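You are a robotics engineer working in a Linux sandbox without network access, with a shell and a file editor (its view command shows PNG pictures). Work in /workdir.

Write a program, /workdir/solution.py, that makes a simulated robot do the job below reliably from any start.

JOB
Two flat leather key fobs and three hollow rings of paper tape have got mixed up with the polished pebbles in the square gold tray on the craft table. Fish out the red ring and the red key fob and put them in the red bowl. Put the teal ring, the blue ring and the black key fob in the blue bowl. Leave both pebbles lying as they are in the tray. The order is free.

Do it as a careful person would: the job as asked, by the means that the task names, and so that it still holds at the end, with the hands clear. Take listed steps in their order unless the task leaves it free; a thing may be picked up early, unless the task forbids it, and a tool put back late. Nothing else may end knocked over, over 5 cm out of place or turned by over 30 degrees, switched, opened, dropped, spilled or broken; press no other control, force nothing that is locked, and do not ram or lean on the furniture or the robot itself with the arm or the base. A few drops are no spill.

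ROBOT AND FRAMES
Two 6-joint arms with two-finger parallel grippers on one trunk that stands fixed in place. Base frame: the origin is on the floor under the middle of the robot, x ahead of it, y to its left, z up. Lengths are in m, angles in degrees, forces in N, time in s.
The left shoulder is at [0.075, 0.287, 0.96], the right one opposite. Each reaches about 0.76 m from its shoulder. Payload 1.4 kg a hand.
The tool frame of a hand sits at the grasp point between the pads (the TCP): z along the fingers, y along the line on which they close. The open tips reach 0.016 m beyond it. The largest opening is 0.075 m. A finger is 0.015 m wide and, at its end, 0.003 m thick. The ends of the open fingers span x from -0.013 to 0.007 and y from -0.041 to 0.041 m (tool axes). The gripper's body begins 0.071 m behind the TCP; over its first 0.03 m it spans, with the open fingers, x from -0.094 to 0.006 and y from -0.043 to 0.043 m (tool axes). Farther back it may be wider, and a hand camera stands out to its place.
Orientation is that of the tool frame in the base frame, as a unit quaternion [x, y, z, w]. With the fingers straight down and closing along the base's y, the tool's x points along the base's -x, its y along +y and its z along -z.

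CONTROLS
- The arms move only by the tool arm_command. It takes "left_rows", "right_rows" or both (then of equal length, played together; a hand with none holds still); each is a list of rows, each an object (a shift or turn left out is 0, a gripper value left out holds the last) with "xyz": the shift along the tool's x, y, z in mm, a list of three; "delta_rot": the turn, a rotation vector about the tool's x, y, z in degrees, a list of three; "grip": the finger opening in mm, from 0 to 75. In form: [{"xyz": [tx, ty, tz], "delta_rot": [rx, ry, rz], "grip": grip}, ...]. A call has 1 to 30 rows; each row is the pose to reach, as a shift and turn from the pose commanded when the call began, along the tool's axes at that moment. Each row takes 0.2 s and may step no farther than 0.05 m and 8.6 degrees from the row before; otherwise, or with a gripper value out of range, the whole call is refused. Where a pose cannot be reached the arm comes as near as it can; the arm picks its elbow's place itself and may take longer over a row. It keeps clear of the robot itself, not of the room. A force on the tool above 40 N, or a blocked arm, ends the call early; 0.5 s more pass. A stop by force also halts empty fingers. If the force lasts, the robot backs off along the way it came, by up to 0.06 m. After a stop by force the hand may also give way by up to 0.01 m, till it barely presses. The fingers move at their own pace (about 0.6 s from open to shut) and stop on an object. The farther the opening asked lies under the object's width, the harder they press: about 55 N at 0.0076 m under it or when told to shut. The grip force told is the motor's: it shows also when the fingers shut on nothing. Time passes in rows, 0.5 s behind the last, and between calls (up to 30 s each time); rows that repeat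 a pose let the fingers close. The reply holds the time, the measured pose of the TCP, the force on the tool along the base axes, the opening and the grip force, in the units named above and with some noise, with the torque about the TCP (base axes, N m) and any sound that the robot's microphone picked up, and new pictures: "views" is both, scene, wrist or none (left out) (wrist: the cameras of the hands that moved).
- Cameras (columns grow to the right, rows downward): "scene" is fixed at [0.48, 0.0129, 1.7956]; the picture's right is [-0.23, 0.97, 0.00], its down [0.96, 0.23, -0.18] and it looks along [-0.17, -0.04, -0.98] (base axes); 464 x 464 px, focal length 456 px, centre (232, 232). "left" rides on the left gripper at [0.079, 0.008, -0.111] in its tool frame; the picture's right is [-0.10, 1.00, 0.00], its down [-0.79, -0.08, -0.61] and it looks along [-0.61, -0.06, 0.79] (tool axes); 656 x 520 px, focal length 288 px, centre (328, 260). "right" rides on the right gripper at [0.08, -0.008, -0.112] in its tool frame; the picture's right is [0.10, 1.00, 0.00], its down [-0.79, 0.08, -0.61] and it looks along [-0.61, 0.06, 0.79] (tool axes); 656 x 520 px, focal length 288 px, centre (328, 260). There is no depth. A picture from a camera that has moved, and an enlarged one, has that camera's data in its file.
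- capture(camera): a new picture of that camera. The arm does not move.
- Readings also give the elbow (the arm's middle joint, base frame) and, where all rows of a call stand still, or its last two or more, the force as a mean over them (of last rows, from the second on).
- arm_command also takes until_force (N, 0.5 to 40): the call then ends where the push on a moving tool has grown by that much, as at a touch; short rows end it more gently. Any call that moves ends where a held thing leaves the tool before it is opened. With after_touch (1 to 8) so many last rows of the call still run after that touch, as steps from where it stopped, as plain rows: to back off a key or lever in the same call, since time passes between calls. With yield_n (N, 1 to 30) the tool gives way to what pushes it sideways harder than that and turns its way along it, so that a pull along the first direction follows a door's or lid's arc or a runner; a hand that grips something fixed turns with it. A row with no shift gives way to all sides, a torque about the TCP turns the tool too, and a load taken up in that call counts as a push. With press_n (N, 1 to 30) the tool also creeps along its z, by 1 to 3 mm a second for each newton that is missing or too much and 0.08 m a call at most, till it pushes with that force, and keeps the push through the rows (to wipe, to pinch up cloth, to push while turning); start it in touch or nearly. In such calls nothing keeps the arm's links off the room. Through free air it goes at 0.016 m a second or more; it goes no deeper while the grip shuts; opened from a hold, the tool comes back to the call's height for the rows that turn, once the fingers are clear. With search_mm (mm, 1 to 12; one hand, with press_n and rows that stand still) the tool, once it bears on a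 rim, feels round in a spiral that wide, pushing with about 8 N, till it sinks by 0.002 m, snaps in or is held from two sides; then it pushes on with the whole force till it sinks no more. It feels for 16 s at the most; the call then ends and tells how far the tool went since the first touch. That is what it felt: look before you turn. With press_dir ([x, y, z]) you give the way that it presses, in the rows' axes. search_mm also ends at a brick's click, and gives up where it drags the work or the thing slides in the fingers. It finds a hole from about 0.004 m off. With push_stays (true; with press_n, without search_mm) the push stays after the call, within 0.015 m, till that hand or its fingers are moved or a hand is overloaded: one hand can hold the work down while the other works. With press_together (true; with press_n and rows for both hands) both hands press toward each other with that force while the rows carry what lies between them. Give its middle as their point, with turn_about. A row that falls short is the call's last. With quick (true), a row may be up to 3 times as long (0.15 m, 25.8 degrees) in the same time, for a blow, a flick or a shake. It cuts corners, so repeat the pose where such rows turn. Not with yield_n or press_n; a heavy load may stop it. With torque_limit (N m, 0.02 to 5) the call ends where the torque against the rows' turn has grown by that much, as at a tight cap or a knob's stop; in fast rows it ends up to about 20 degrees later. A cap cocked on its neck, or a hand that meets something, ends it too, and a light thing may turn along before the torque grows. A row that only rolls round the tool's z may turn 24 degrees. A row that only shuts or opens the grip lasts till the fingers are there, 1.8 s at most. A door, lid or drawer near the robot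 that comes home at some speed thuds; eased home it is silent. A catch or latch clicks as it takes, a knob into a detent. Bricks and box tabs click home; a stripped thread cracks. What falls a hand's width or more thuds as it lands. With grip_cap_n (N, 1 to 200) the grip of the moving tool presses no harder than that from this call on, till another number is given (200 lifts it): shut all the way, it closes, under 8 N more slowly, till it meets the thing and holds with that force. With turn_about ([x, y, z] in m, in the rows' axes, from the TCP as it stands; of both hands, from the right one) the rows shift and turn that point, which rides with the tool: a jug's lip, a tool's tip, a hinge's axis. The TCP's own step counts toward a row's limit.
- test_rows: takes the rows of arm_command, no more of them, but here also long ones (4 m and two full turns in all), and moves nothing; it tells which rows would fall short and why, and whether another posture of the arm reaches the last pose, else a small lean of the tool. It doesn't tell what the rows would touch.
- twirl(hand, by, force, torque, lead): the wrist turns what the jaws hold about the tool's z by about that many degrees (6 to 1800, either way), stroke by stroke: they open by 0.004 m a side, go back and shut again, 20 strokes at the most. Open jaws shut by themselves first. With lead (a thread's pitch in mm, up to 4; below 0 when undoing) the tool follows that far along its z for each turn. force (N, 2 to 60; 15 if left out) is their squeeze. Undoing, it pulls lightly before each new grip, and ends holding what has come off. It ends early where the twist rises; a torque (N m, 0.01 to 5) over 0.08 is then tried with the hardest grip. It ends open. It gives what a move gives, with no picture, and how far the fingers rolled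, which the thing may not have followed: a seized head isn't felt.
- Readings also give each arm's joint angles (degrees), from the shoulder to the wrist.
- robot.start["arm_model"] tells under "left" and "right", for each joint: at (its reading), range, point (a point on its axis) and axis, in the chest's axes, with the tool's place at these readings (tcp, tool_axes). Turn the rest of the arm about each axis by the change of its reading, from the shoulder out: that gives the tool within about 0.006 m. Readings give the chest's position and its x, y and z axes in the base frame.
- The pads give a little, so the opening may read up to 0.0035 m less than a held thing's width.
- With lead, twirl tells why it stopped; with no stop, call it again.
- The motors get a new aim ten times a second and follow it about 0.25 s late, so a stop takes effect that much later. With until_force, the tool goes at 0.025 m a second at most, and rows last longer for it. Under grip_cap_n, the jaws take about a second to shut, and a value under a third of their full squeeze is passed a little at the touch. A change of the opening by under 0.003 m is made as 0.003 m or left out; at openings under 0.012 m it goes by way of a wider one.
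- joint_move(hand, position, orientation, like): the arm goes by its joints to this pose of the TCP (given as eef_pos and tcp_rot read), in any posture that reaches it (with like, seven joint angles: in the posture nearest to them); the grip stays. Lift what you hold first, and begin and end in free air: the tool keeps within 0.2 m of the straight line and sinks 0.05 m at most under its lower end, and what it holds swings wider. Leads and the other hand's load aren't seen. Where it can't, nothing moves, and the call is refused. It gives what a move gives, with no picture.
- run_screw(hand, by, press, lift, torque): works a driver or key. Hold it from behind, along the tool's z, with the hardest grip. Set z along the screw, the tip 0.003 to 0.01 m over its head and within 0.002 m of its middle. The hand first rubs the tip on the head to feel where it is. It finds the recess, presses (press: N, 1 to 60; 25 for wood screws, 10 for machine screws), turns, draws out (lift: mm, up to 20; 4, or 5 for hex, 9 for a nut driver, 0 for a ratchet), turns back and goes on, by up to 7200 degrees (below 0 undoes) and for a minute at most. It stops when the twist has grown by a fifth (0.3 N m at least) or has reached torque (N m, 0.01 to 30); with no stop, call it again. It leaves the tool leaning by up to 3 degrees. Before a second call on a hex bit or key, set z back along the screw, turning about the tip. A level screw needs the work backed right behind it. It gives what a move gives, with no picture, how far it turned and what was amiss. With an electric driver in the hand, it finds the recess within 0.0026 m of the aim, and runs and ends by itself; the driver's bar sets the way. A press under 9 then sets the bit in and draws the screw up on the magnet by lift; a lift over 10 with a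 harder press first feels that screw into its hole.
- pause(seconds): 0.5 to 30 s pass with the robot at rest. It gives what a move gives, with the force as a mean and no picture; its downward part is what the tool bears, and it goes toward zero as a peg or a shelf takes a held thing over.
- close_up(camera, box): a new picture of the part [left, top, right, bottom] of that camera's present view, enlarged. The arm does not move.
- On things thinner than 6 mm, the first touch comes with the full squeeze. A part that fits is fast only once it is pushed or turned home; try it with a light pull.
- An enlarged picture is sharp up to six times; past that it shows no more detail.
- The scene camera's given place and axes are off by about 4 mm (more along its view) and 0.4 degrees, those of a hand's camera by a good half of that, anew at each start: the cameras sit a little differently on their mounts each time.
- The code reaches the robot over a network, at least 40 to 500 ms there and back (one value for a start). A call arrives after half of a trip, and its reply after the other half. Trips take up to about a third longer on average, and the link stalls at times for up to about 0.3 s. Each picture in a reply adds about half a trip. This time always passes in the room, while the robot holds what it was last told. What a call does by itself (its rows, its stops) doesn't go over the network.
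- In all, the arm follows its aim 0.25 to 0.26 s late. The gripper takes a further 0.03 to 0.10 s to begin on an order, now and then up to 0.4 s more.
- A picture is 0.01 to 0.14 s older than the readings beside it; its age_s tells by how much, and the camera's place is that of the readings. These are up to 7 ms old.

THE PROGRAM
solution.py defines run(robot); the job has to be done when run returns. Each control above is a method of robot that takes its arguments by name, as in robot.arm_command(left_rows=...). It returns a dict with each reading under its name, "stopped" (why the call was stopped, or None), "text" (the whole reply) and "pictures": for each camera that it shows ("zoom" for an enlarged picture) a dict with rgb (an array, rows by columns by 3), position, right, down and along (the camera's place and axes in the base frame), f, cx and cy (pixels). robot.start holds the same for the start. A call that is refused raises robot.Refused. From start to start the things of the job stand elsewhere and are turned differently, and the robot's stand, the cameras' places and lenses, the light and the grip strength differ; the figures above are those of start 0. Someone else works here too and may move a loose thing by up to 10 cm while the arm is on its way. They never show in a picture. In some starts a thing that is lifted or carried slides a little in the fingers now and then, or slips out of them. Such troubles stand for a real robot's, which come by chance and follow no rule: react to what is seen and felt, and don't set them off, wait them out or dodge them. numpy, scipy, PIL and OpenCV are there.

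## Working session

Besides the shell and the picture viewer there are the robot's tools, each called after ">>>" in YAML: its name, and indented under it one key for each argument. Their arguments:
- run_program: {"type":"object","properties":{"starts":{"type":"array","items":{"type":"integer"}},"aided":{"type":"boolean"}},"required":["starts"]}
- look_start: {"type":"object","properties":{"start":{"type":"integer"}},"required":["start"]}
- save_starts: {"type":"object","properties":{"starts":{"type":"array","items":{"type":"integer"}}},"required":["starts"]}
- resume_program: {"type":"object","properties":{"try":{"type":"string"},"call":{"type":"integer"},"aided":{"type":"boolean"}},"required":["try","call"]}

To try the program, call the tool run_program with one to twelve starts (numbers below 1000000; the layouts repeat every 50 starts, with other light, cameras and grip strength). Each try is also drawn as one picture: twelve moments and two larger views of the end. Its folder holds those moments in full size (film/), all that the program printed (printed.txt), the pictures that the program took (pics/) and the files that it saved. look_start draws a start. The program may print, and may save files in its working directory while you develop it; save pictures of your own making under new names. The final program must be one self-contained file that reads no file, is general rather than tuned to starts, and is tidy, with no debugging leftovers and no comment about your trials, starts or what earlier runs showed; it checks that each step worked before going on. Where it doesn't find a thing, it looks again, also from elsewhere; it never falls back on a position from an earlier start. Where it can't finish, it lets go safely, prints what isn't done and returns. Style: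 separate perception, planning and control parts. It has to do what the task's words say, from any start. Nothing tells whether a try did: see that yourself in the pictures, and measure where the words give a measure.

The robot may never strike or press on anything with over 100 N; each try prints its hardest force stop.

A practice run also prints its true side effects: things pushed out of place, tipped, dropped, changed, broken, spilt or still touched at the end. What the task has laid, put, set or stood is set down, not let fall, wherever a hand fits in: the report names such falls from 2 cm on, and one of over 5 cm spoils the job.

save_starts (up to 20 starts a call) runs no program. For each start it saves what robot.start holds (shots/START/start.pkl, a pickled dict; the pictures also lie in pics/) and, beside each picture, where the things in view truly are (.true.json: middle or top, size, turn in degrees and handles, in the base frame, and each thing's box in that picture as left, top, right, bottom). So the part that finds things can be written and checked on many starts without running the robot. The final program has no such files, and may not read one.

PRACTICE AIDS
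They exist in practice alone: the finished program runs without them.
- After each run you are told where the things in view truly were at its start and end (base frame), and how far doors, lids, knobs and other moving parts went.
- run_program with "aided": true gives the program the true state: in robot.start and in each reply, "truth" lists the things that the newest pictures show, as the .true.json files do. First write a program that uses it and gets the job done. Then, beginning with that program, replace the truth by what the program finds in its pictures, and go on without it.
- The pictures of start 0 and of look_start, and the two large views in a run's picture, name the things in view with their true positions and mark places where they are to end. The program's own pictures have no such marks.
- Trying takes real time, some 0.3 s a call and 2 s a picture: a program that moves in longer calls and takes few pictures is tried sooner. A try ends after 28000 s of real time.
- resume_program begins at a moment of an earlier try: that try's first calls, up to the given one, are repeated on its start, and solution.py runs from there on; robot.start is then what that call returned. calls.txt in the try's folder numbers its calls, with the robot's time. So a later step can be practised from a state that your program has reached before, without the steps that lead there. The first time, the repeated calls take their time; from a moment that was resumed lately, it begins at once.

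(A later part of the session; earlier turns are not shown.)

```bash
cd /workdir && cat src/d_control.py
```

```text
# ======================================================================================
# Control
# ======================================================================================

GRIP_FORCE = 8.0  # N
EMPTY_GAP = 0.0015
# How far the hand's pose may be from where it is believed to be, before and after its first sighting.
UNCALIBRATED = np.array([0.02] * 3 + [4 * DEG] * 3)
CALIBRATED = np.array([0.02] * 3 + [1.2 * DEG] * 3)


class Setback(Exception):
    """A step did not work; the table has to be surveyed again."""


class Arm:
    """One arm. Poses are true ones in the surveyed room, unless they are called read or commanded."""

    def __init__(self, robot, side):
        self.robot, self.side = robot, side
        self.kinematics = Kinematics(robot.start, side)
        self.gains = white_balance(robot.start["pictures"][side])
        self.reply = robot.start
        self.commanded = self.read
        self.load = None          # the thing in the fingers, in the tool frame
        self.held_gap = FULL_GAP  # the opening at which it was taken
        self.error = np.zeros(6)  # true less read pose; its turn is in axes that swing round with the arm
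        self.sightings = []       # (place, error) of each time that the camera told the true pose
        self.mount = (0.6, None)  # best (quality, pose) of the camera in the tool frame
        self.camera_view()

    # ---- readings

    @property
    def read(self):
        return Pose(np.array(self.reply[f"{self.side}_eef_pos"]),
                    Rotation.from_quat(self.reply[f"{self.side}_tcp_rot"]).as_matrix())

    @property
    def gap(self):
        return self.reply[f"{self.side}_finger_gap"]

    @property
    def release_gap(self):
        return self.gap + RELEASE_GAP

    @property
    def pose(self):
        return self.read.nudged(self.error_at(self.read.p))

    @property
    def lag(self):
        """How far friction, sag or a touch keep the tool from its command."""
        return self.read.step_to(self.commanded)

    @property
    def reach(self):
        return apart(self.read.p, self.kinematics.shoulder)

    @property
    def uncertainty(self):
        return CALIBRATED if self.sightings else UNCALIBRATED

    def error_at(self, point):
        return np.r_[self.error[:3], turn(self.kinematics.azimuth(point) * UP) @ self.error[3:]]

    def as_read(self, pose):
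        return pose.nudged(-self.error_at(pose.p))

    def camera_view(self):
        """The last picture of the hand's camera, in the tool frame, with the hand masked out."""
        view = View.of(self.reply["pictures"][self.side], self.gains)
        view = view.at(self.read.inverse() @ view.pose)
        if self.gap > 0.055:
            self.mount = max(self.mount, calibrate_mount(view, self.gap), key=lambda mount: mount[0])
        palm = np.vstack([finger_points(FULL_GAP, side)[-8:] for side in (1, -1)])
        return view.at(self.mount[1] or view.pose).without(
            finger_points(self.gap, 1), finger_points(self.gap, -1), np.vstack([palm, palm - 0.04 * UP]))

    def look(self):
        """A new picture of the hand's camera, placed in the room. It also tells how a load sits in the fingers."""
        self.call([self.commanded], views="wrist")
        view = self.camera_view()
        if self.load:
            fit = fit_outlines(view, [self.load], [IN_THE_FINGERS], reaches=(10, 8, 5, 4, 3, 3))
            debug(f"    in hand {fit.support[0]:.2f} {(self.load.pose.step_to(fit.things[0].pose) * np.repeat([1e3, 1 / DEG], 3)).round(1)} gap {self.gap}")
            if fit.support[0] > SEEN:
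                self.load = fit.things[0]
            view = view.without(self.load.corners, grow=8)
        return view.at(self.pose @ view.pose)

    def learn(self, view, fitted):
        """Learn the tool's true pose from a picture of `look` and the place that its camera has been fitted to."""
        pose = fitted.pose @ view.pose.inverse() @ self.pose
        error = self.read.step_to(pose)
        self.error = np.r_[error[:3], error[3:] @ turn(self.kinematics.azimuth(pose.p) * UP)]
        self.sightings.append((pose.p, self.error))
        debug(f"    error {(error[:3] * 1e3).round(1)} {(error[3:] / DEG).round(1)} mount {self.mount[0]:.2f}")

    # ---- moving

    def call(self, poses, gap=None, views="none", **options):
        rows = []
        for pose in poses:
            relative = self.commanded.inverse() @ pose
            rows.append({"xyz": (1000 * relative.p).tolist(),
                         "delta_rot": Rotation.from_matrix(relative.R).as_rotvec(degrees=True).tolist()})
            if gap is not None:
                rows[-1]["grip"] = 1000 * float(np.clip(gap, 0, FULL_GAP))
        try:
            self.reply = self.robot.arm_command(**{f"{self.side}_rows": rows}, views=views, **options)
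        except self.robot.Refused as refusal:
            raise Setback(f"a move was refused: {refusal}") from None
        ended_short = self.reply["stopped"] or f"{self.side} hand out of reach" in self.reply["text"]
        self.commanded = self.read if ended_short else poses[-1]
        if ended_short: debug("    short:", self.reply["text"].splitlines()[-1])
        if self.reply["stopped"]:
            raise Setback(self.reply["stopped"])
        if self.load and self.gap < EMPTY_GAP:
            raise Setback(f"the {self.load.name} has left the fingers")
        if self.load and self.gap > self.held_gap + 0.001:
            self.held_gap = FULL_GAP
            raise Setback(f"something besides the {self.load.name} is prying the fingers apart")

    def follow(self, path, pace, gap=None):
        """Command poses along the path, in rows of at most `pace` metres and 7 degrees."""
        path = [self.commanded, *path]
        steps = [a.step_to(b) for a, b in zip(path, path[1:])]
        lengths = [max(np.linalg.norm(step[:3]) / pace, np.linalg.norm(step[3:]) / (7 * DEG), 1e-6) for step in steps]
        marks = np.cumsum([0] + lengths)
        poses = []
        for mark in np.linspace(0, marks[-1], int(np.ceil(marks[-1])) + 1)[1:]:
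            k = min(np.searchsorted(marks, mark) - 1, len(steps) - 1)
            poses.append(path[k].nudged(steps[k] * (mark - marks[k]) / lengths[k]))
        poses.append(poses[-1])
        for first in range(0, len(poses), 30):
            self.call(poses[first:first + 30], gap)

    def swing(self, pose, gap=None, pace=0.03):
        """A long move above the things, with the errors that the arm showed last near its goal."""
        if self.sightings:
            _, self.error = min(reversed(self.sightings), key=lambda sighting: round(apart(sighting[0], pose.p), 2))
        goal = self.as_read(pose).shifted(max(self.lag[2], 0) * UP)
        self.follow(self.kinematics.swing(self.commanded, goal, lambda tool: lowest(tool, self.gap, self.load)), pace, gap)

    def approach(self, pose, tolerance, gap=None):
        """A short move, corrected until the tool stands at the pose or slightly under it."""
        for attempt in range(4):
            miss = self.pose.step_to(pose)
            debug(f"      miss {(miss[:3] * 1e3).round(1)} {(miss[3:] / DEG).round(1)} lag {(self.lag[:3] * 1e3).round(1)}")
            if 0 < miss[2] < 0.005:
                miss[2] = 0
            if (np.linalg.norm(miss[:2]) < tolerance and miss[2] > -2 * tolerance and miss[2] <= 0
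                    and np.linalg.norm(miss[3:]) < 1 * DEG and (attempt or gap is None)):
                return
            if self.lag[2] < -0.025:
                raise Setback("something is in the hand's way")
            self.follow([self.commanded.nudged(miss)], 0.015, gap)

    def descend(self, pose, beyond=0.0):
        """Down to the pose, or so far beyond it, unless the tool touches first. Gives its height over the pose."""
        most_lag = max(0.03 * self.reach, 0.005 - self.lag[2])
        for _ in range(10):
            miss = self.pose.step_to(pose)
            height, spare = -miss[2], most_lag + self.lag[2]
            debug(f"      down {(miss[:3] * 1e3).round(1)} {(miss[3:] / DEG).round(1)} lag {self.lag[2] * 1e3:.1f} of {most_lag * 1e3:.1f} F {self.reply[self.side + '_force']}")
            if height + beyond < 0.001 or spare < 0.001:
                break
            if height > 0.005:
                step = np.r_[miss[:2], -np.clip(height - 0.006, 0.002, 0.010), miss[3:]]
            else:
                step = np.r_[0, 0, -min(height + beyond, spare), 0, 0, 0]
            self.follow([self.commanded.nudged(step)], 0.005)
        return self.pose.p[2] - pose.p[2]

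    def rise(self, height):
        """Straight up till fingers and load are at least this high."""
        for _ in range(3):
            missing = height - lowest(self.pose, self.gap, self.load)
            debug(f"      rise {missing * 1e3:.1f} lag {self.lag[2] * 1e3:.1f}")
            if missing < 0.002:
                return
            self.follow([self.read.shifted((missing + max(self.lag[2], 0.012 * self.reach)) * UP)], 0.015)

    def shut(self):
        self.call([self.commanded], 0.0, grip_cap_n=GRIP_FORCE)
        self.call([self.commanded] * 2)
        self.held_gap = self.gap

    def open(self, gap):
        self.load = None
        self.call([self.commanded], gap)

    def carry_over(self, pose):
        """Lift the load and bring it to above this tool pose."""
        self.rise(CARRY_Z)
        self.swing(raised(pose, self.gap, CARRY_Z, self.load), pace=0.025)

    def line_up(self, pose, rim, tolerance, gap=None):
        """Come to above this tool pose, with fingers and load just over the height of a rim."""
        self.approach(raised(pose, gap or self.gap, rim + 0.009, self.load), tolerance, gap)

    def hover(self, pose, rim, gap=None):
        """From above, come down past a rim to a little over this tool pose."""
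        self.line_up(pose, rim, 0.003, gap)
        self.approach(pose.shifted(HOVER * UP), 0.003)

    def release(self):
        debug(f"    released at {(self.pose @ self.load.pose).p.round(4)} bottom {self.load.at(self.pose @ self.load.pose).bottom:.4f} gap {self.gap}")
        self.open(self.release_gap)
        self.rise(LOOK_Z)

    def put_down(self, pose, most_height):
        """Carry the load to this tool pose and let it go there, unless it comes to rest too high."""
        self.carry_over(pose)
        self.hover(pose, TRAY_RIM_Z)
        if self.descend(pose, beyond=0.001) > most_height:
            raise Setback(f"the {self.load.name} is held up above its place")
        self.release()

    def park(self):
        """Up and out to the side, clear of the table and of the scene camera's view of it."""
        outward = np.sign(self.kinematics.shoulder[1]) * 50 * DEG
        place = np.r_[(self.kinematics.shoulder + 0.26 * heading(outward))[:2], 0.99]
        if np.linalg.norm(self.pose.p - place) > 0.04:
            self.rise(LOOK_Z)
            self.swing(Pose(place, tool_axes(heading(outward + np.pi / 2), 5 * DEG)), pace=0.04)


# ======================================================================================
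# The job
# ======================================================================================

MOST_TRIES = 9     # for each thing
MOST_DRIFT = 0.025  # a thing seen farther than this from its place has been moved; else the hand is off
DETOUR_COST = 12   # of setting a thing down in the tray on its way, against the costs of the planner


@dataclass
class Task:
    shape: Shape
    colour: str
    bowl: str
    tries: int = 0
    regrips: int = 0         # tries to take it up again after it has slipped into its bowl
    set_down: bool = False   # a hand has set it into its bowl
    in_bowl: bool = False    # it was in its bowl when last seen
    last_seen: np.ndarray = None
    failed_lines: list = field(default_factory=list)  # closing lines of grasps that came to nothing

    @property
    def name(self):
        return f"{self.colour} {self.shape.name}"

    @property
    def done(self):
        return self.in_bowl and (self.set_down or self.regrips >= 2)


@dataclass
class Plan:
    arm: Arm
    grasp: Grasp
    direct: bool  # straight to the bowl, not by way of a better place in the tray
    cost: float


class Job:
    def __init__(self, robot):
        self.arms = [Arm(robot, side) for side in ("left", "right")]
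        self.surveyor = Surveyor(robot)
        self.scene = Scene()
        # The flat fobs go first, so that the rings come to lie on them.
        self.tasks = [Task(FOB, "red", "red"), Task(RING, "red", "red"),
                      Task(FOB, "black", "blue"), Task(RING, "teal", "blue"), Task(RING, "blue", "blue")]

    # ---- knowing where things are

    def survey(self, tasks):
        self.scene = self.surveyor.survey([(task.shape, task.colour) for task in tasks],
                                          [task.name for task in tasks if task.done], self.scene)
        if self.scene.tray is None:
            raise Setback("the tray is not to be seen")
        for task in tasks:
            if task.name in self.scene.items:
                self.note(task, self.scene.items[task.name])

    def note(self, task, item):
        self.scene.items[task.name] = item
        bowl = self.scene.bowl_at(item.pose.p)
        task.last_seen = item.pose.p
        task.in_bowl = bowl is not None and bowl.colour == task.bowl
        task.set_down = task.set_down and task.in_bowl

    def look_around(self, shape, colour, points):
        """Seek with the hands' cameras what the scene camera has not found."""
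        for point in points:
            arm = min(self.arms, key=lambda option: apart(option.kinematics.shoulder, point))
            vantage = plan_look(arm, point)
            if vantage is None:
                continue
            arm.swing(vantage, gap=FULL_GAP)
            view = arm.look()
            arm.park()
            level = BOWL_RIM_Z if shape is BOWL else self.scene.floor_at(point)
            quality, thing = (find if shape is BOWL else find_anyhow)(view, Thing.lying(shape, colour, point, level), 0.12)
            debug(f"    look around {point.round(3)} {quality:.2f} {thing.pose.p.round(3)}")
            if quality > SEEN + 0.1:
                self.scene.views[thing.name] = view
                return thing
        raise Setback(f"the {colour} {shape.name} is not to be seen")

    def sight_item(self, arm, item, radius, strict):
        """Find the item with the hand's camera, and from it the hand. Gives the item's refined pose."""
        view = arm.look().behind(self.scene.screens)
        quality, seen = recognise(view, item, radius, self.scene.views[item.name])
        debug(f"    seen {quality:.2f} {((seen.pose.p - item.pose.p) * 1e3).round(1)} tilt {seen.tilt / DEG:.0f}")
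        for bowl in self.scene.bowls.values():
            # What lies in or behind a bowl is hard to make out; then the bowl tells where the hand is.
            if quality < WELL_SEEN and apart(bowl.pose.p, item.pose.p) < BOWL_RADIUS + 0.035:
                if self.sight_bowl(arm, view, bowl, radius) is bowl:
                    return item
        if quality < SEEN + 0.15 * strict or apart(seen.pose.p, item.pose.p) > radius:
            raise Setback(f"the {item.name} is not where it was")
        raised_by = max(seen.pose.p[2] - item.pose.p[2] - 0.012, 0)  # it may lie on something
        level = item.tilt < 1 * DEG and seen.tilt < 3 * arm.uncertainty[3] + 2 * DEG and not raised_by
        expected = item.at(Pose(item.pose.p + raised_by * UP, (seen.levelled() if level else seen).pose.R))
        landmarks = self.scene.landmarks(item)
        fit = locate_camera(view, expected, seen, landmarks, RESTING if level else TUMBLED, arm.uncertainty)
        debug(f"    support {np.round(fit.support, 2)} sight {np.round(fit.sight, 1)} tilt {fit.things[0].tilt / DEG:.0f} moved {((fit.things[0].pose.p - item.pose.p) * 1e3).round(1)}")
        for thing, support, sight in zip(landmarks, fit.support[1:], fit.sight[1:]):
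            if strict and support < 0.3 and sight > 0.7:
                raise Setback(f"the {thing.name} is not where it was")
        arm.learn(view, fit.view)
        return fit.things[0] if fit.things[0].tilt > 4 * DEG else fit.things[0].levelled()

    def sight_bowl(self, arm, view, bowl, radius):
        """Find the bowl in a picture of the hand's camera, and from it the hand. Gives the bowl as seen, or None."""
        quality, seen = find(view, bowl, radius, freedom=ROCKING)
        debug(f"    bowl {quality:.2f} {((seen.pose.p - bowl.pose.p) * 1e3).round(1)} tilt {seen.tilt / DEG:.0f}")
        if quality < SEEN:
            return None
        if apart(seen.pose.p, bowl.pose.p) > MOST_DRIFT:
            return bowl.shifted((seen.pose.p - bowl.pose.p) * (1, 1, 0))
        arm.learn(view, locate_camera(view, bowl, seen, [], SURVEYED, arm.uncertainty).view)
        return bowl

    # ---- planning

    def release_in_bowl(self, arm, task, load, gap):
        bowl = self.scene.bowls[task.bowl]
        more_rings = any(other.shape is RING and other.bowl == task.bowl for other in self.tasks if other is not task)
        return plan_release(arm, self.scene, load, gap, bowl_seats(arm, self.scene, load, bowl, more_rings), bowl)

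    def release_in_tray(self, arm, task, load, gap):
        nearer = min(self.arms, key=lambda option: apart(option.kinematics.shoulder, self.scene.bowls[task.bowl].pose.p))
        return plan_release(arm, self.scene, load, gap, tray_seats(self.scene, load, nearer.kinematics.shoulder), self.scene.tray)

    def plan(self, task, item, arms, like=None):
        """The cheapest way to take the item and bring it to its bowl or nearer to it; `like` is a grasp to keep to."""
        def extra_cost(grasp):
            cost = 2.5 * sum(abs(line @ grasp.tool.R[:, 1]) > 0.9 for line in task.failed_lines)
            return cost + (angle_between(like.tool.R, grasp.tool.R) / (20 * DEG) if like else 0)

        best = Plan(None, None, False, np.inf)
        for arm in arms:
            grasps = plan_grasp(arm, self.scene, item, extra_cost)
            for direct, planner in ((True, self.release_in_bowl), (False, self.release_in_tray)):
                for grasp in grasps[:8]:
                    cost = grasp.cost + DETOUR_COST * (not direct)
                    if cost < best.cost - 1:
                        release = planner(arm, task, item.at(grasp.tool.inverse() @ item.pose), grasp.width + RELEASE_GAP)
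                        if release and cost + release.cost < best.cost:
                            best = Plan(arm, grasp, direct, cost + release.cost)
            if best.cost < DETOUR_COST:
                break
        if best.arm is None:
            raise Setback(f"there is no way to take the {item.name}")
        debug(f"    plan {best.arm.side} direct {best.direct} lean {lean_of(best.grasp.tool) / DEG:.0f} closing {best.grasp.tool.R[:2, 1].round(2)} width {best.grasp.width:.3f} gap {best.grasp.gap:.3f} cost {best.grasp.cost:.1f} of {best.cost:.1f}")
        return best

    # ---- acting

    def pick(self, task, item, plan):
        """Take hold of the item. Gives the plan as it was carried out."""
        arm, strict = plan.arm, task.tries < MOST_TRIES / 2
        for _ in range(3):
            arm.swing(raised(plan.grasp.tool, plan.grasp.gap, LOOK_Z), gap=plan.grasp.gap)
            item = self.sight_item(arm, item, 0.03, strict)
            before, plan = plan, self.plan(task, item, [arm], like=plan.grasp)
            if angle_between(before.grasp.tool.R, plan.grasp.tool.R) < 25 * DEG:
                break
        else:
            raise Setback(f"it is not clear how the {item.name} lies")
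        grasp = plan.grasp
        arm.hover(grasp.tool, max(TRAY_RIM_Z, item.bottom + 0.012), grasp.gap)
        closer = self.sight_item(arm, item, 0.012, strict)
        line, leeway = grasp.tool.R[:, 1], 0.004 + 0.008 * np.sin(closer.tilt)
        if abs(np.ptp(closer.corners @ line) - np.ptp(item.corners @ line)) > leeway:
            raise Setback(f"the {item.name} does not lie as it did")
        grasp.tool = grasp.tool.shifted(closer.pose.p - item.pose.p)
        task.failed_lines.append(line)
        if arm.descend(grasp.tool, beyond=0.003 * grasp.on_floor) > 0.006:
            raise Setback(f"the fingers are held up above the {item.name}")
        arm.shut()
        debug(f"    gap {arm.gap} force {arm.reply[arm.side + '_gripper_force']} at {(arm.pose.step_to(grasp.tool)[:3] * 1e3).round(1)}")
        if abs(arm.gap - grasp.width + 0.001) > leeway:
            arm.open(grasp.gap)
            raise Setback(f"the fingers missed the {item.name}")
        task.failed_lines.pop()
        task.set_down = task.in_bowl = False
        arm.load = closer.at(arm.pose.inverse() @ closer.pose.shifted((arm.pose.p - grasp.tool.p) @ line * line))
        return plan

    def carry_to_bowl(self, arm, task):
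        """Bring the load over its bowl, following the bowl if it has been moved. Gives the way to release it."""
        for _ in range(4):
            bowl, gap = self.scene.bowls[task.bowl], arm.release_gap
            release = self.release_in_bowl(arm, task, arm.load, gap)
            if release is None:
                break
            debug(f"    release cost {release.cost:.1f} lean {lean_of(release) / DEG:.0f} closing {release.R[:2, 1].round(2)} seat {((release.seat - bowl.pose.p) * 1e3).round(1)}")
            arm.carry_over(release.tool(gap, arm.load))
            arm.line_up(release.tool(gap, arm.load), BOWL_RIM_Z, 0.01)
            seen = self.sight_bowl(arm, arm.look(), bowl, 0.12)
            if seen is bowl:
                return release
            if seen:
                self.scene.shift_bowl(bowl, seen.pose.p - bowl.pose.p)
            elif aside := plan_look(arm, self.scene.tray.pose.p):
                arm.carry_over(aside)
                self.survey([other for other in self.tasks if other.done])
        raise Setback(f"the {task.name} cannot be brought to the {task.bowl} bowl")

    def set_into_bowl(self, arm, task):
        """Set the load down in its bowl. Where it comes to rest too high, lift it and aim again."""
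        for most_height in (0.006, 0.006, 0.018):
            release, bowl = self.carry_to_bowl(arm, task), self.scene.bowls[task.bowl]
            arm.hover(release.tool(arm.release_gap, arm.load), BOWL_RIM_Z)
            seen = self.sight_bowl(arm, arm.look(), bowl, 0.02)
            if seen in (bowl, None) and arm.descend(release.tool(arm.release_gap, arm.load), beyond=0.001) < most_height:
                arm.release()
                task.set_down = True
                return
        raise Setback(f"the {task.name} is held up above its place")

    def let_go(self, arm, origin):
        """After a setback with a load: put it back where it was taken if it is still held, and open the hand."""
        load, arm.load = arm.load, None
        try:
            arm.call([arm.commanded] * 4)
            if arm.gap > EMPTY_GAP:
                arm.load = load
                arm.put_down(origin, np.inf)
                return
        except Setback:
            arm.load = None
            if arm.gap > EMPTY_GAP:
                arm.descend(raised(arm.pose, arm.gap, TABLE_Z, load))
        arm.open(arm.gap + 2 * RELEASE_GAP)

    def transfer(self, task):
        tray = self.scene.tray.pose.p
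        if task.bowl not in self.scene.bowls:
            sides = [tray + (x, y, 0) for x in (-0.05, 0.08) for y in (0.28, -0.28)]
            self.scene.bowls[task.bowl] = self.look_around(BOWL, task.bowl, sides)
        bowl = self.scene.bowls[task.bowl]
        if task.name not in self.scene.items:
            points = [point for point in (task.last_seen, bowl.pose.p, tray, (bowl.pose.p + tray) / 2) if point is not None]
            self.note(task, self.look_around(task.shape, task.colour, points))
            if task.done:
                return
        item = self.scene.items[task.name]
        arms = sorted(self.arms, key=lambda option: apart(option.kinematics.shoulder, bowl.pose.p))
        plan = self.pick(task, item, self.plan(task, item, arms))
        arm = plan.arm
        try:
            if plan.direct:
                self.set_into_bowl(arm, task)
            elif release := self.release_in_tray(arm, task, arm.load, arm.release_gap):
                arm.put_down(release.tool(arm.release_gap, arm.load), 0.018)
        finally:
            task.last_seen = arm.pose.p
            if arm.load:
                self.let_go(arm, plan.grasp.tool)

    def run(self):
        for _ in range(MOST_TRIES * len(self.tasks)):
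            try:
                for arm in self.arms:
                    arm.park()
                self.survey(self.tasks)
                undone = [task for task in self.tasks if not task.done and task.tries < MOST_TRIES]
                if not undone:
                    break
                task = min(undone, key=lambda option: option.tries // 3)  # a stubborn one waits till the others are gone
                task.regrips += task.in_bowl
                task.tries += not task.in_bowl
                debug("TASK", task.name, task.tries)
                self.transfer(task)
            except Setback as setback:
                print(f"Setback: {setback}")
        for task in self.tasks:
            if not task.in_bowl:
                print(f"Not done: the {task.name} was not seen in the {task.bowl} bowl.")
            elif not task.set_down:
                print(f"The {task.name} is in the {task.bowl} bowl, but it slipped in and could not be set down anew.")
        if all(task.in_bowl and task.set_down for task in self.tasks):
            print("Done: all five things were set down and seen in their bowls.")


def run(robot):
    Job(robot).run()
```

```bash
cd /workdir && cat src/b_perception.py
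```

```text
# ======================================================================================
# Perception
# ======================================================================================

# How freely a fit may move something: standard deviations of shift (x, y, z) and turn (x, y, z).
FIXED = np.zeros(6)
SURVEYED = np.array([0.0007, 0.0007, 0.0005, 0, 0, 1 * DEG])
RESTING = np.array([0.002, 0.002, 0.002, 2 * DEG, 2 * DEG, 5 * DEG])
SLIDING = np.array([0.01, 0.01, 0.006, 0, 0, 15 * DEG])
ROCKING = np.array([0.01, 0.01, 0.008, 3 * DEG, 3 * DEG, 15 * DEG])
TUMBLED = np.array([0.006, 0.006, 0.008, 12 * DEG, 12 * DEG, 15 * DEG])
IN_THE_FINGERS = np.array([0.003, 0.0006, 0.003, 1 * DEG, 10 * DEG, 1 * DEG])

SEEN = 0.6        # quality from which a thing counts as found
WELL_SEEN = 0.85  # quality beyond which no better fit is sought
OUTLINE_POINTS = 64
WOOD = np.array([1.0, 0.82, 0.58])  # red, green and blue in neutral light


@dataclass(frozen=True, eq=False)
class View:
    """A picture with its camera."""
    rgb: np.ndarray
    pose: Pose
    focal: float
    centre: np.ndarray
    clear: np.ndarray    # 1 where the picture is of use, 0 where it shows the hand or the like
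    screens: tuple = ()  # the things whose walls may hide others

    @classmethod
    def of(cls, picture, gains):
        axes = Rotation.from_matrix(np.column_stack([picture[k] for k in ("right", "down", "along")]))
        rgb = np.asarray(picture["rgb"], np.float32) * gains
        return cls(rgb, Pose(np.array(picture["position"], float), axes.as_matrix()), picture["f"],
                   np.array([picture["cx"], picture["cy"]]) - 0.5, np.ones(rgb.shape[:2], np.float32))

    def at(self, pose):
        return replace(self, pose=pose)

    def behind(self, screens):
        return replace(self, screens=tuple(screens))

    def shows(self, thing, points):
        return in_sight(thing, points, self.pose.p, self.screens)

    def project(self, points):
        local = self.pose.inverse().place(points)
        return self.centre + self.focal * local[..., :2] / np.maximum(local[..., 2:], 0.01)

    def on_plane(self, pixels, z):
        """Where the rays through these pixels meet the level plane at height z."""
        flat = (np.asarray(pixels, float) - self.centre) / self.focal
        rays = np.concatenate([flat, np.ones_like(flat[..., :1])], -1) @ self.pose.R.T
        return self.pose.p + rays * (z - self.pose.p[2]) / np.minimum(rays[..., 2:], -0.05)

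    def scale(self, point):
        """Pixels per metre at that point."""
        return self.focal / max(self.pose.inverse().place(point)[2], 0.05)

    def covered_by(self, points, grow=0):
        """Mask of the convex hull of these points, grown by so many pixels."""
        mask = np.zeros(self.clear.shape, np.uint8)
        pixels = np.round(np.clip(self.project(points), -9000, 9000)).astype(np.int32)
        return grown(cv2.fillConvexPoly(mask, cv2.convexHull(pixels), 1), grow)

    def without(self, *bodies, grow=5):
        clear = self.clear.copy()
        for points in bodies:
            clear[self.covered_by(points, grow)] = 0
        return replace(self, clear=clear)

    def rest_on(self, thing, level):
        """The thing moved along the line of sight till its lowest corner is at this height."""
        z = thing.pose.p[2] + level - thing.bottom
        return thing.at(Pose(self.on_plane(self.project(thing.pose.p), z), thing.pose.R))


def grown(mask, pixels):
    width = 2 * int(round(pixels)) + 1
    return cv2.dilate(mask.astype(np.uint8), cv2.getStructuringElement(cv2.MORPH_ELLIPSE, (width, width))) > 0


def sample(image, pixels):
    """Values of the image at rows of pixel positions; 0 outside it."""
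    pixels = pixels.astype(np.float32)
    return cv2.remap(image, pixels[..., 0], pixels[..., 1], cv2.INTER_LINEAR)


# ---- colours and edges

def white_balance(picture):
    """Gains that take a camera's colour cast out, from a picture that shows mostly the wooden table and floor."""
    pixels = cv2.GaussianBlur(np.asarray(picture["rgb"], np.float32), (0, 0), 1.5).reshape(-1, 3) + 1
    r, g, b = pixels.T
    wood = pixels[(1.1 * b < g) & (g < 1.8 * b) & (0.9 * g < r) & (r < 1.6 * g) & (70 < r) & (r < 245)]
    gains = WOOD / np.median(wood / wood[:, :1], axis=0) if len(wood) > 0.2 * len(pixels) else np.ones(3)
    return (gains / gains.mean()).astype(np.float32)


def colour_mask(view, colour):
    r, g, b = cv2.GaussianBlur(view.rgb, (0, 0), 0.7).transpose(2, 0, 1) + 1
    if colour == "red":
        return (r > 1.9 * g) & (r > 1.9 * b)
    if colour == "blue":
        return (b > 1.2 * g) & (b > 1.3 * r)
    if colour == "teal":
        return (g > 1.3 * r) & (b > 1.15 * r) & (b < 1.2 * g)
    if colour == "black":
        most, least = np.maximum(np.maximum(r, g), b), np.minimum(np.minimum(r, g), b)
        return (most < 0.55 * np.quantile(r, 0.75)) & (most < 1.5 * least + 8)
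    yellowish = g > 0.855 * r  # gold is yellower and brighter than the table, and white where it glares
    return yellowish & (g > np.median(g[~yellowish])) & (g > 0.85 * b)


def contrast_image(view, shape):
    """A first channel that counts where it rises from a thing to its background, and others that count either way."""
    r, g, b = view.rgb.transpose(2, 0, 1)
    if shape is TRAY:
        return np.dstack([b + r - 2 * g, 0 * r])
    if shape is BOWL:  # the table and its mirror image in the glaze are yellower than the rim
        return np.dstack([2 * (g - b), 0 * r])
    return np.dstack([np.minimum(r, g), 0.6 * view.rgb])


def feature_image(view, thing):
    """Three channels: where the thing's colour is, and the direction of edges as cosine and sine of twice their angle."""
    smooth = cv2.GaussianBlur(contrast_image(view, thing.shape), (0, 0), 1.2)
    dx, dy = (cv2.Sobel(smooth, -1, *order) / 8 for order in ((1, 0), (0, 1)))
    xx, yy, xy = (dx * dx).sum(2), (dy * dy).sum(2), (dx * dy).sum(2)
    strength = xx + yy + 3.5 ** 2
    image = np.dstack([colour_mask(view, thing.colour), (xx - yy) / strength, 2 * xy / strength])
    return cv2.GaussianBlur((image * view.clear[..., None]).astype(np.float32), (0, 0), 1.0)


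def find_edges(view, image, pixels, normals, reach):
    """A steep, near edge of a contrast image along each normal. Gives (offset in pixels, edge found, spot is clear)."""
    steps = np.arange(-reach - 2, reach + 2.1, 0.5)
    spots = pixels[:, None] + steps[None, :, None] * normals[:, None]
    clear = sample(view.clear, spots)
    slopes = ndimage.gaussian_filter1d(sample(image, spots), 1.5, axis=1, order=1)
    slope = np.maximum(slopes[..., 0], 0) + np.linalg.norm(slopes[..., 1:], axis=2)
    slope[ndimage.minimum_filter1d(clear, 7, axis=1) < 0.99] = 0
    peaks = np.where(slope == ndimage.maximum_filter1d(slope, 3, axis=1), slope, 0) / (1 + (steps / reach) ** 2 * 3)
    peak = peaks[:, 4:-4].argmax(1) + 4
    before, top, after = (slope[np.arange(len(peak)), peak + k] for k in (-1, 0, 1))
    usable = clear[:, len(steps) // 2] > 0.99
    found = usable & (top > 2) & (top >= before) & (top >= after)
    offset = steps[peak] + 0.25 * np.clip((before - after) / np.minimum(before - 2 * top + after, -1e-6), -2, 2)
    return offset, found, usable


# ---- fitting known shapes

def outline_of(view, thing, corners, count):
    """Evenly spread points round these corners of the thing as seen, and their outward normals in the picture."""
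    pixels = view.project(thing.pose.place(corners))
    starts = cv2.convexHull(pixels.astype(np.float32), returnPoints=False).ravel()
    ends = np.roll(starts, -1)
    sides = pixels[ends] - pixels[starts]
    lengths = np.linalg.norm(sides, axis=1)
    bounds = np.r_[0, np.cumsum(lengths)]
    along = (np.arange(count) + 0.5) / count * bounds[-1]
    side = np.clip(np.searchsorted(bounds, along) - 1, 0, len(starts) - 1)
    share = ((along - bounds[side]) / np.maximum(lengths[side], 1e-9))[:, None]
    points = corners[starts[side]] * (1 - share) + corners[ends[side]] * share
    return thing.pose.place(points), unit(np.c_[sides[side, 1], -sides[side, 0]])


def model_edges(view, thing, with_face=True):
    """Points on the edges that the thing shows, outline first, and their normals in the picture."""
    points, normals = outline_of(view, thing, thing.shape.corners, OUTLINE_POINTS)
    facing = thing.pose.R[:, 2] @ unit(view.pose.p - thing.pose.p)
    if thing.shape is RING and with_face and abs(facing) > 0.3:
        for radius, outward in ((RING_RADIUS, 1), (RING_BORE, -1)):
            face = outline_of(view, thing, at_height(circle(radius), np.sign(facing) * RING_HEIGHT / 2), 40)
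            points, normals = np.vstack([points, face[0]]), np.vstack([normals, outward * face[1]])
    return points, normals


def normal_gradient(view, points, normals):
    """How many pixels each point travels along its normal per metre of shift in the room."""
    local = view.pose.inverse().place(points)
    depth = np.maximum(local[:, 2:], 0.01)
    inward = -(normals * local[:, :2]).sum(1, keepdims=True) / depth
    return (view.focal / depth * np.c_[normals, inward]) @ view.pose.R.T


def robust_step(jacobian, misfit, state, tolerance):
    """Change of the state, counted in standard deviations of its prior, that best explains the misfit."""
    step = np.zeros(len(state))
    for _ in range(6):
        weights = 2 / (1 + ((misfit - jacobian @ step) / tolerance) ** 2)
        weighted = jacobian.T * weights
        step = np.linalg.solve(weighted @ jacobian + np.eye(len(state)), weighted @ misfit - state)
    return step


@dataclass
class Fit:
    view: View
    things: list
    support: list  # for each thing, the share of its edges in sight that the picture shows
    sight: list    # for each thing, the share of its edges that is in sight


def fit_outlines(view, things, freedoms, camera_freedom=FIXED, pivot=None, reaches=(8, 5, 4, 3, 3), aligned=0,
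                 first_guess=FIXED):
    """Move the things and the camera, each within its freedom, till their edges lie on those of the picture.

    Edges are sought within each of the reaches (pixels) in turn, for the first `aligned` things only close by.
    The camera starts from the first guess, which counts in units of its freedom.
    """
    pivot = view.pose.p if pivot is None else pivot
    images = [contrast_image(view, thing.shape) for thing in things]
    spread = np.concatenate([camera_freedom, *freedoms, [0.3]])  # the last is a common offset of all edges
    state = np.r_[first_guess, np.zeros(len(spread) - 6)]
    fit = Fit(view.at(view.pose.nudged(first_guess * camera_freedom, pivot)), things, [], [])
    for widest in reaches:
        blocks, misfits, fit.support, fit.sight = [], [], [], []
        for k, (thing, image) in enumerate(zip(fit.things, images)):
            reach = min(widest, 4) if k < aligned else widest
            points, normals = model_edges(fit.view, thing, with_face=reach <= 4)
            offset, found, clear = find_edges(fit.view, image, fit.view.project(points), normals, reach)
            shown = clear & fit.view.shows(thing, points)
            found &= shown
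            offset -= state[-1] * spread[-1]
            gradient = normal_gradient(fit.view, points, normals)
            block = np.zeros((len(points), len(spread)))
            block[:, :6] = -np.c_[gradient, np.cross(points - pivot, gradient)]
            block[:, 6 * k + 6:6 * k + 12] = np.c_[gradient, np.cross(points - thing.pose.p, gradient)]
            block[:, -1] = 1
            blocks.append(block[found] * spread)
            misfits.append(offset[found])
            fit.support.append((found & (np.abs(offset) < 1.5)).sum() / max(shown.sum(), 0.4 * len(points)))
            fit.sight.append(shown.mean())
        state += robust_step(np.vstack(blocks), np.concatenate(misfits), state, max(0.5, widest / 5))
        steps = (state * spread)[:-1].reshape(-1, 6)
        fit.view = view.at(view.pose.nudged(steps[0], pivot))
        fit.things = [thing.at(thing.pose.nudged(step)) for thing, step in zip(things, steps[1:])]
    return fit


# ---- searching

def best_match(view, thing, features, around, radius):
    """Slide the thing over the picture within a radius of a point. Gives (score, the thing where it fits best)."""
    region = view.covered_by(around + at_height(circle(radius), 0.0))
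    if not region.any():
        return -1.0, thing
    points, normals = model_edges(view, thing)
    inside, middle = thing.pose.place(thing.shape.core), view.project(thing.pose.p)
    edge, core = view.project(points) - middle, view.project(inside) - middle
    edge_shown, core_shown = view.shows(thing, points), view.shows(thing, inside)
    beyond = (edge + normals * max(0.004 * view.scale(thing.pose.p), 2))[:OUTLINE_POINTS]
    half = int(np.abs(np.vstack([beyond, edge, core])).max()) + 2
    if half > 400:
        return -1.0, thing
    template = np.zeros((2 * half + 1, 2 * half + 1, 3), np.float32)
    nx, ny = normals.T
    for channel, spots, shown, weights in ((0, core, core_shown, 1.0), (0, beyond, np.ones(len(beyond)), -0.5),
                                           (1, edge, edge_shown, nx * nx - ny * ny), (2, edge, edge_shown, 2 * nx * ny)):
        columns, rows = np.round(spots + half).astype(int).T
        np.add.at(template, (rows, columns, channel), weights * shown / max(shown.sum(), len(spots) / 2))
    left, top, width, height = cv2.boundingRect(region.astype(np.uint8))
    padded = cv2.copyMakeBorder(features, half, half, half, half, cv2.BORDER_CONSTANT)
    score = cv2.matchTemplate(padded[top:top + height + 2 * half, left:left + width + 2 * half], template, cv2.TM_CCORR)
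    score[~region[top:top + height, left:left + width]] = -1
    row, column = np.unravel_index(score.argmax(), score.shape)
    return float(score[row, column]), thing.at(Pose(view.on_plane((left + column, top + row), thing.pose.p[2]), thing.pose.R))


def level_orientations(shape):
    return [turn(yaw * UP) for yaw in np.arange(0, max(shape.symmetry, 0.01), 15 * DEG)]


def tilted_orientations(shape):
    tilts, directions = ((0, 20, 40, 60, 80, 90), 12) if shape is RING else ((0, 25, 45, 65), 6)
    return [turn(tilt * DEG * heading(2 * np.pi * k / directions)) @ spin
            for tilt in tilts for k in range(directions if tilt else 1) for spin in level_orientations(shape)]


def refine(view, thing, features, freedom):
    """Fit a roughly placed thing to the picture, a fob either way round. Gives (quality up to 1, thing)."""
    reach = max(4, round({TRAY: 0.03, BOWL: 0.012}.get(thing.shape, 0.004) * view.scale(thing.pose.p)))
    reaches = (reach, reach, max(4, reach // 2), 4, 3, 3)
    flips = (0, np.pi) if thing.shape is FOB else (0,)
    fits = [fit_outlines(view, [thing.turned(thing.pose.R @ turn(flip * UP))], [freedom], reaches=reaches) for flip in flips]
    fit = max(fits, key=lambda option: option.support[0])
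    inside = fit.things[0].pose.place(thing.shape.core)
    core, shown = view.project(inside)[None], view.shows(thing, inside)
    coloured = sample(features, core)[0, :, 0] @ shown / max(sample(view.clear, core)[0] @ shown, 0.2 * len(inside))
    return min(fit.support[0], 1.3 * coloured), fit.things[0]


def find(view, guess, radius, orientations=None, freedom=SLIDING):
    """Search within a radius of the guess for a thing that rests about as high, level unless told otherwise.

    Gives (quality, thing).
    """
    orientations = orientations or level_orientations(guess.shape)
    features = feature_image(view, guess)
    matches = [best_match(view, guess.turned(R), features, guess.pose.p, radius) for R in orientations]
    matches.sort(key=lambda match: -match[0])
    fits = [refine(view, best_match(view, thing, features, thing.pose.p, 0.012)[1], features, freedom)
            for _, thing in matches[:2 if len(matches) < 20 else 8]]
    return max(fits, key=lambda fit: fit[0])


def find_anyhow(view, guess, radius):
    """Like find, for a thing that may lie tilted."""
    level = find(view, guess, radius, freedom=ROCKING)
    if level[0] > WELL_SEEN:
        return level
    tilted = find(view, guess, radius, tilted_orientations(guess.shape), TUMBLED)
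    return tilted if tilted[0] > level[0] + 0.05 else level


def recognise(view, item, radius, earlier_view):
    """Find a known item from a camera whose place may be off by the radius. Gives (quality, the item as seen).

    It is taken to lie in another way than was thought only where the earlier view of it allows that too.
    """
    _, rough = best_match(view, item, feature_image(view, item), item.pose.p, radius)
    view = view.behind(screen.shifted(rough.pose.p - item.pose.p) for screen in view.screens)
    best = (-1.0, item)
    for height in (0.0, -0.009, 0.009, 0.018):
        sighting = find(view, view.rest_on(rough, rough.bottom + height), 0.012, [item.pose.R],
                        TUMBLED if item.tilt > 1 * DEG else ROCKING)
        best = max(best, sighting, key=lambda option: option[0])
        if best[0] > WELL_SEEN:
            return best
    quality, tumbled = find(view, item, radius, tilted_orientations(item.shape), TUMBLED)
    quality = min(quality, find(earlier_view, item, 0.012, [tumbled.pose.R], ROCKING)[0])
    return (quality, tumbled) if quality > best[0] + 0.05 else best


def find_pebbles(view, tray, known):
    """Outlines of whatever lies in the tray that is neither golden nor one of the known things."""
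    r, g, b = cv2.GaussianBlur(view.rgb, (0, 0), 1.0).transpose(2, 0, 1)
    scale = view.scale(tray.pose.p)
    floor = view.covered_by(tray.pose.place(at_height(0.88 * TRAY_OUTLINE, TRAY_FLOOR_Z - TRAY_RIM_Z))) & (view.clear > 0)
    if not floor.any():
        return []
    mask = floor & (g < 0.8 * np.quantile(g[floor], 0.6)) & (b > 0.62 * r)
    for thing in known:
        mask &= ~view.covered_by(thing.corners, 0.002 * scale)
    labels, count = ndimage.label(grown(mask, 0.003 * scale))
    pebbles = []
    for label in range(1, count + 1):
        rows, columns = np.nonzero(mask & (labels == label))
        if len(rows) > 1e-4 * scale ** 2:
            pebbles.append(convex_outline(view.on_plane(np.c_[columns, rows], TRAY_FLOOR_Z + PEBBLE_HEIGHT / 2)))
    return pebbles


# ---- the hand's camera

def calibrate_mount(view, gap):
    """Pose of a hand's camera in the tool frame, from the fingertips in its picture. Gives (quality, pose)."""
    points, tangents = [], []
    for side in (1, -1):
        line = (FINGER_SILHOUETTE + (0, gap / 2, 0)) * (1, side, 1)
        for start, end, count in zip(line, line[1:], (8, 3, 5, 8)):
            points += [start + (end - start) * k / (count + 1) for k in range(1, count + 1)]
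            tangents += [side * unit(start - end)] * count
    points, tangents = np.array(points), np.array(tangents)
    image, spread, state, shifted = contrast_image(view, None), 0.004, np.zeros(3), view
    for reach in (14, 10, 6, 3, 3):
        pixels = shifted.project(points)
        along = shifted.project(points + 1e-4 * tangents) - pixels
        normals = unit(np.c_[along[:, 1], -along[:, 0]])
        offset, found, _ = find_edges(shifted, image, pixels, normals, reach)
        jacobian = -spread * normal_gradient(shifted, points, normals)
        state += robust_step(jacobian[found], offset[found], state, max(0.5, reach / 4))
        shifted = view.at(view.pose.shifted(spread * state))
    return np.mean(found & (np.abs(offset) < 0.8)), shifted.pose


def locate_camera(view, expected, seen, landmarks, freedom, camera_freedom):
    """Move a hand's camera so that a thing seen in its picture is where it is expected, and the landmarks too."""
    view = view.at(view.pose.shifted(expected.pose.p - seen.pose.p))
    fits = []
    for guess in np.vstack([np.zeros(3), np.eye(3), -np.eye(3)]):
        fits.append(fit_outlines(view, [expected, *landmarks], [freedom] + [SURVEYED] * len(landmarks), camera_freedom,
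                                 expected.pose.p, (16, 12, 8, 5, 4, 3, 3), aligned=1, first_guess=np.r_[0, 0, 0, guess]))
        if all(support > WELL_SEEN or sight < 0.5 for support, sight in zip(fits[-1].support, fits[-1].sight)):
            break
    return max(fits, key=lambda fit: 2 * fit.support[0] + sum(fit.support[1:]))


# ---- the scene camera

@dataclass
class Scene:
    tray: Thing = None
    bowls: dict = field(default_factory=dict)    # by colour
    items: dict = field(default_factory=dict)    # by name
    views: dict = field(default_factory=dict)    # by name, the picture in which each item was found
    pebbles: list = field(default_factory=list)  # outlines

    @property
    def vessels(self):
        return [*self.bowls.values(), self.tray]

    def vessel_at(self, point):
        return next((vessel for vessel in self.vessels if room_in(vessel, np.r_[point[:2], vessel.pose.p[2]]) > 0), None)

    def bowl_at(self, point):
        vessel = self.vessel_at(point)
        return None if vessel is self.tray else vessel

    def floor_at(self, point):
        vessel = self.vessel_at(point)
        return TABLE_Z if vessel is None else TRAY_FLOOR_Z if vessel is self.tray else BOWL_FLOOR_Z

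    def level_under(self, item):
        """Height of what the item rests on: a floor, or the tray's rim if it lies level across the wall."""
        widths = TRAY.half_width(self.tray.pose.inverse().place(item.corners))
        across = item.tilt < 10 * DEG and widths.min() < TRAY_HALF - 0.012 and widths.max() > TRAY_HALF + 0.008
        return TRAY_RIM_Z if across else self.floor_at(item.pose.p)

    @property
    def screens(self):
        return [thing for thing in (*self.vessels, *self.items.values()) if thing.shape.wall]

    def others(self, item):
        return [thing for thing in self.items.values() if thing.name != item.name]

    def landmarks(self, item):
        """Things near the item whose places are known well."""
        level = [thing for thing in self.others(item) if thing.tilt < 1 * DEG and not self.bowl_at(thing.pose.p)]
        return [thing for thing in [*level, *self.bowls.values()] if apart(thing.pose.p, item.pose.p) < 0.15]

    def shift_bowl(self, bowl, shift):
        """Take note that a bowl has been moved with what lies in it."""
        for thing in list(self.items.values()):
            if self.bowl_at(thing.pose.p) is bowl:
                self.items[thing.name] = thing.shifted(shift)
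        self.bowls[bowl.colour] = bowl.shifted(shift)


class Surveyor:
    """Finds the tray, the bowls and the things with the scene camera."""

    def __init__(self, robot):
        self.robot = robot
        self.gains = white_balance(robot.start["pictures"]["scene"])
        self.at_start = self.overview = View.of(robot.start["pictures"]["scene"], self.gains)
        self.close_ups = []

    def capture(self):
        self.overview = View.of(self.robot.capture(camera="scene")["pictures"]["scene"], self.gains)
        self.close_ups = []

    def close_up(self, point, half_width=0.085):
        """An enlarged picture of the surroundings of the point; one taken since the last capture serves again."""
        for width, middle, view in self.close_ups:
            if width == half_width and apart(middle, point) < 0.02:
                return view
        size = np.array(self.overview.clear.shape[::-1])
        half = min(half_width * self.overview.scale(point), size.min() / 2)
        middle = np.clip(self.overview.project(point), half, size - half)
        box = [int(edge) for edge in np.r_[middle - half, middle + half]]
        view = View.of(self.robot.close_up(camera="scene", box=box)["pictures"]["zoom"], self.gains)
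        self.close_ups.append((half_width, point, view))
        return view

    def find_vessel(self, shape, colour):
        """A bowl or the tray, or None."""
        rim, half_width = (BOWL_RIM_Z, 0.085) if shape is BOWL else (TRAY_RIM_Z, 0.19)
        guesses = [Thing.lying(shape, colour, WORK_AREA + (0, y, 0), rim) for y in (-0.3, 0.0, 0.3)]
        quality, vessel = max((find(self.overview, guess, 0.3) for guess in guesses), key=lambda option: option[0])
        if quality < SEEN / 2:
            return None
        vessel = self.overview.rest_on(vessel, rim)
        view = self.close_up(vessel.pose.p, half_width)
        closer_quality, closer = find(view, vessel, 0.02, [vessel.pose.R])
        debug(f"  {vessel.name} {closer_quality:.2f} {view.rest_on(closer, rim).pose.p.round(4)} first {quality:.2f}")
        return view.rest_on(closer, rim) if closer_quality > SEEN else vessel if quality > SEEN else None

    def patches(self, scene, colour, masked):
        """Where the overview shows the colour in the tray, or on the table where it was not at the start."""
        view = self.overview.without(*masked, grow=1)
        area = view.covered_by(np.r_[scene.tray.pose.p[:2], TABLE_Z] + at_height(rounded_box(0.2, 0.55, [0] * 4), 0.0))
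        fresh = area & ~grown(colour_mask(self.at_start, colour), 2) | view.covered_by(scene.tray.corners)
        mask = colour_mask(view, colour) & fresh & (view.clear > 0)
        labels, count = ndimage.label(grown(mask, 2))
        spots = sorted((np.argwhere(mask & (labels == label + 1))[:, ::-1] for label in range(count)), key=len)[::-1]
        return [view.on_plane(pixels.mean(0), TABLE_Z + 0.015) for pixels in spots[:4] if len(pixels) > 20]

    def places(self, scene, colour, tilted):
        """Where to seek a thing of this colour: (view, middle, radius, the bowl that it would lie in)."""
        alike = [item.corners for item in scene.items.values() if item.colour == colour]
        masked = alike + [np.vstack([bowl.corners, bowl.pose.place(at_height(circle(0.049), TABLE_Z - BOWL_RIM_Z))])
                          for bowl in scene.bowls.values()]
        if not tilted:
            yield self.close_up(scene.tray.pose.p, 0.19).without(*masked, grow=2), scene.tray.pose.p, 0.17, None
        for bowl in scene.bowls.values():
            yield self.close_up(bowl.pose.p).without(*alike, grow=2), bowl.pose.p, 0.04, bowl
        for point in self.patches(scene, colour, masked):
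            yield self.close_up(point).without(*masked, grow=2).behind([scene.tray]), point, 0.03, None

    def sightings(self, scene, shape, colour, may_tilt):
        """What looks most like the ring or fob in each place, level first: (quality, thing, view)."""
        for tilted in (False, True)[:1 + may_tilt]:
            for view, middle, radius, bowl in self.places(scene, colour, tilted):
                guess = Thing.lying(shape, colour, middle, scene.floor_at(middle))
                quality, item = (find(view, guess, radius, tilted_orientations(shape), TUMBLED) if tilted
                                 else find(view, guess, radius))
                item = view.rest_on(item, scene.level_under(view.rest_on(item, guess.bottom)))
                if bowl is None or room_in(bowl, item.corners).min() > -0.005:
                    yield quality - 0.05 * tilted, item, view

    def find_item(self, scene, shape, colour, may_tilt):
        """The first good sighting or else the best one; its quality is 0 if there is none."""
        best = (0.0, None, None)
        for sighting in self.sightings(scene, shape, colour, may_tilt):
            best = max(best, sighting, key=lambda option: option[0])
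            if best[0] > WELL_SEEN:
                break
        return best

    def survey(self, wanted, covered, before):
        """The scene with the wanted things (shape, colour) that are in sight.

        The things named in `covered` may lie under others, and are sought briefly. A vessel that cannot be
        seen now is taken to stand as in the scene before.
        """
        self.capture()
        scene = Scene(self.find_vessel(TRAY, "gold") or before.tray)
        if scene.tray is None:
            return scene
        for colour in ("red", "blue"):
            bowl = self.find_vessel(BOWL, colour) or before.bowls.get(colour)
            if bowl:
                scene.bowls[colour] = bowl
        for shape, colour in sorted(wanted, key=lambda kind: kind[0] is FOB):
            name = f"{colour} {shape.name}"
            quality, item, view = self.find_item(scene, shape, colour, may_tilt=name not in covered)
            debug(f"  {name} {quality:.2f}", "" if item is None else f"{item.pose.p.round(4)} tilt {item.tilt / DEG:.0f}")
            if quality > WELL_SEEN or quality > SEEN and (name not in covered or scene.bowl_at(item.pose.p)):
                scene.items[name], scene.views[name] = item, view
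        scene.pebbles = find_pebbles(self.close_up(scene.tray.pose.p, 0.19), scene.tray, scene.items.values())
        debug("  pebbles", [p.mean(0).round(3) for p in scene.pebbles])
        return scene
```

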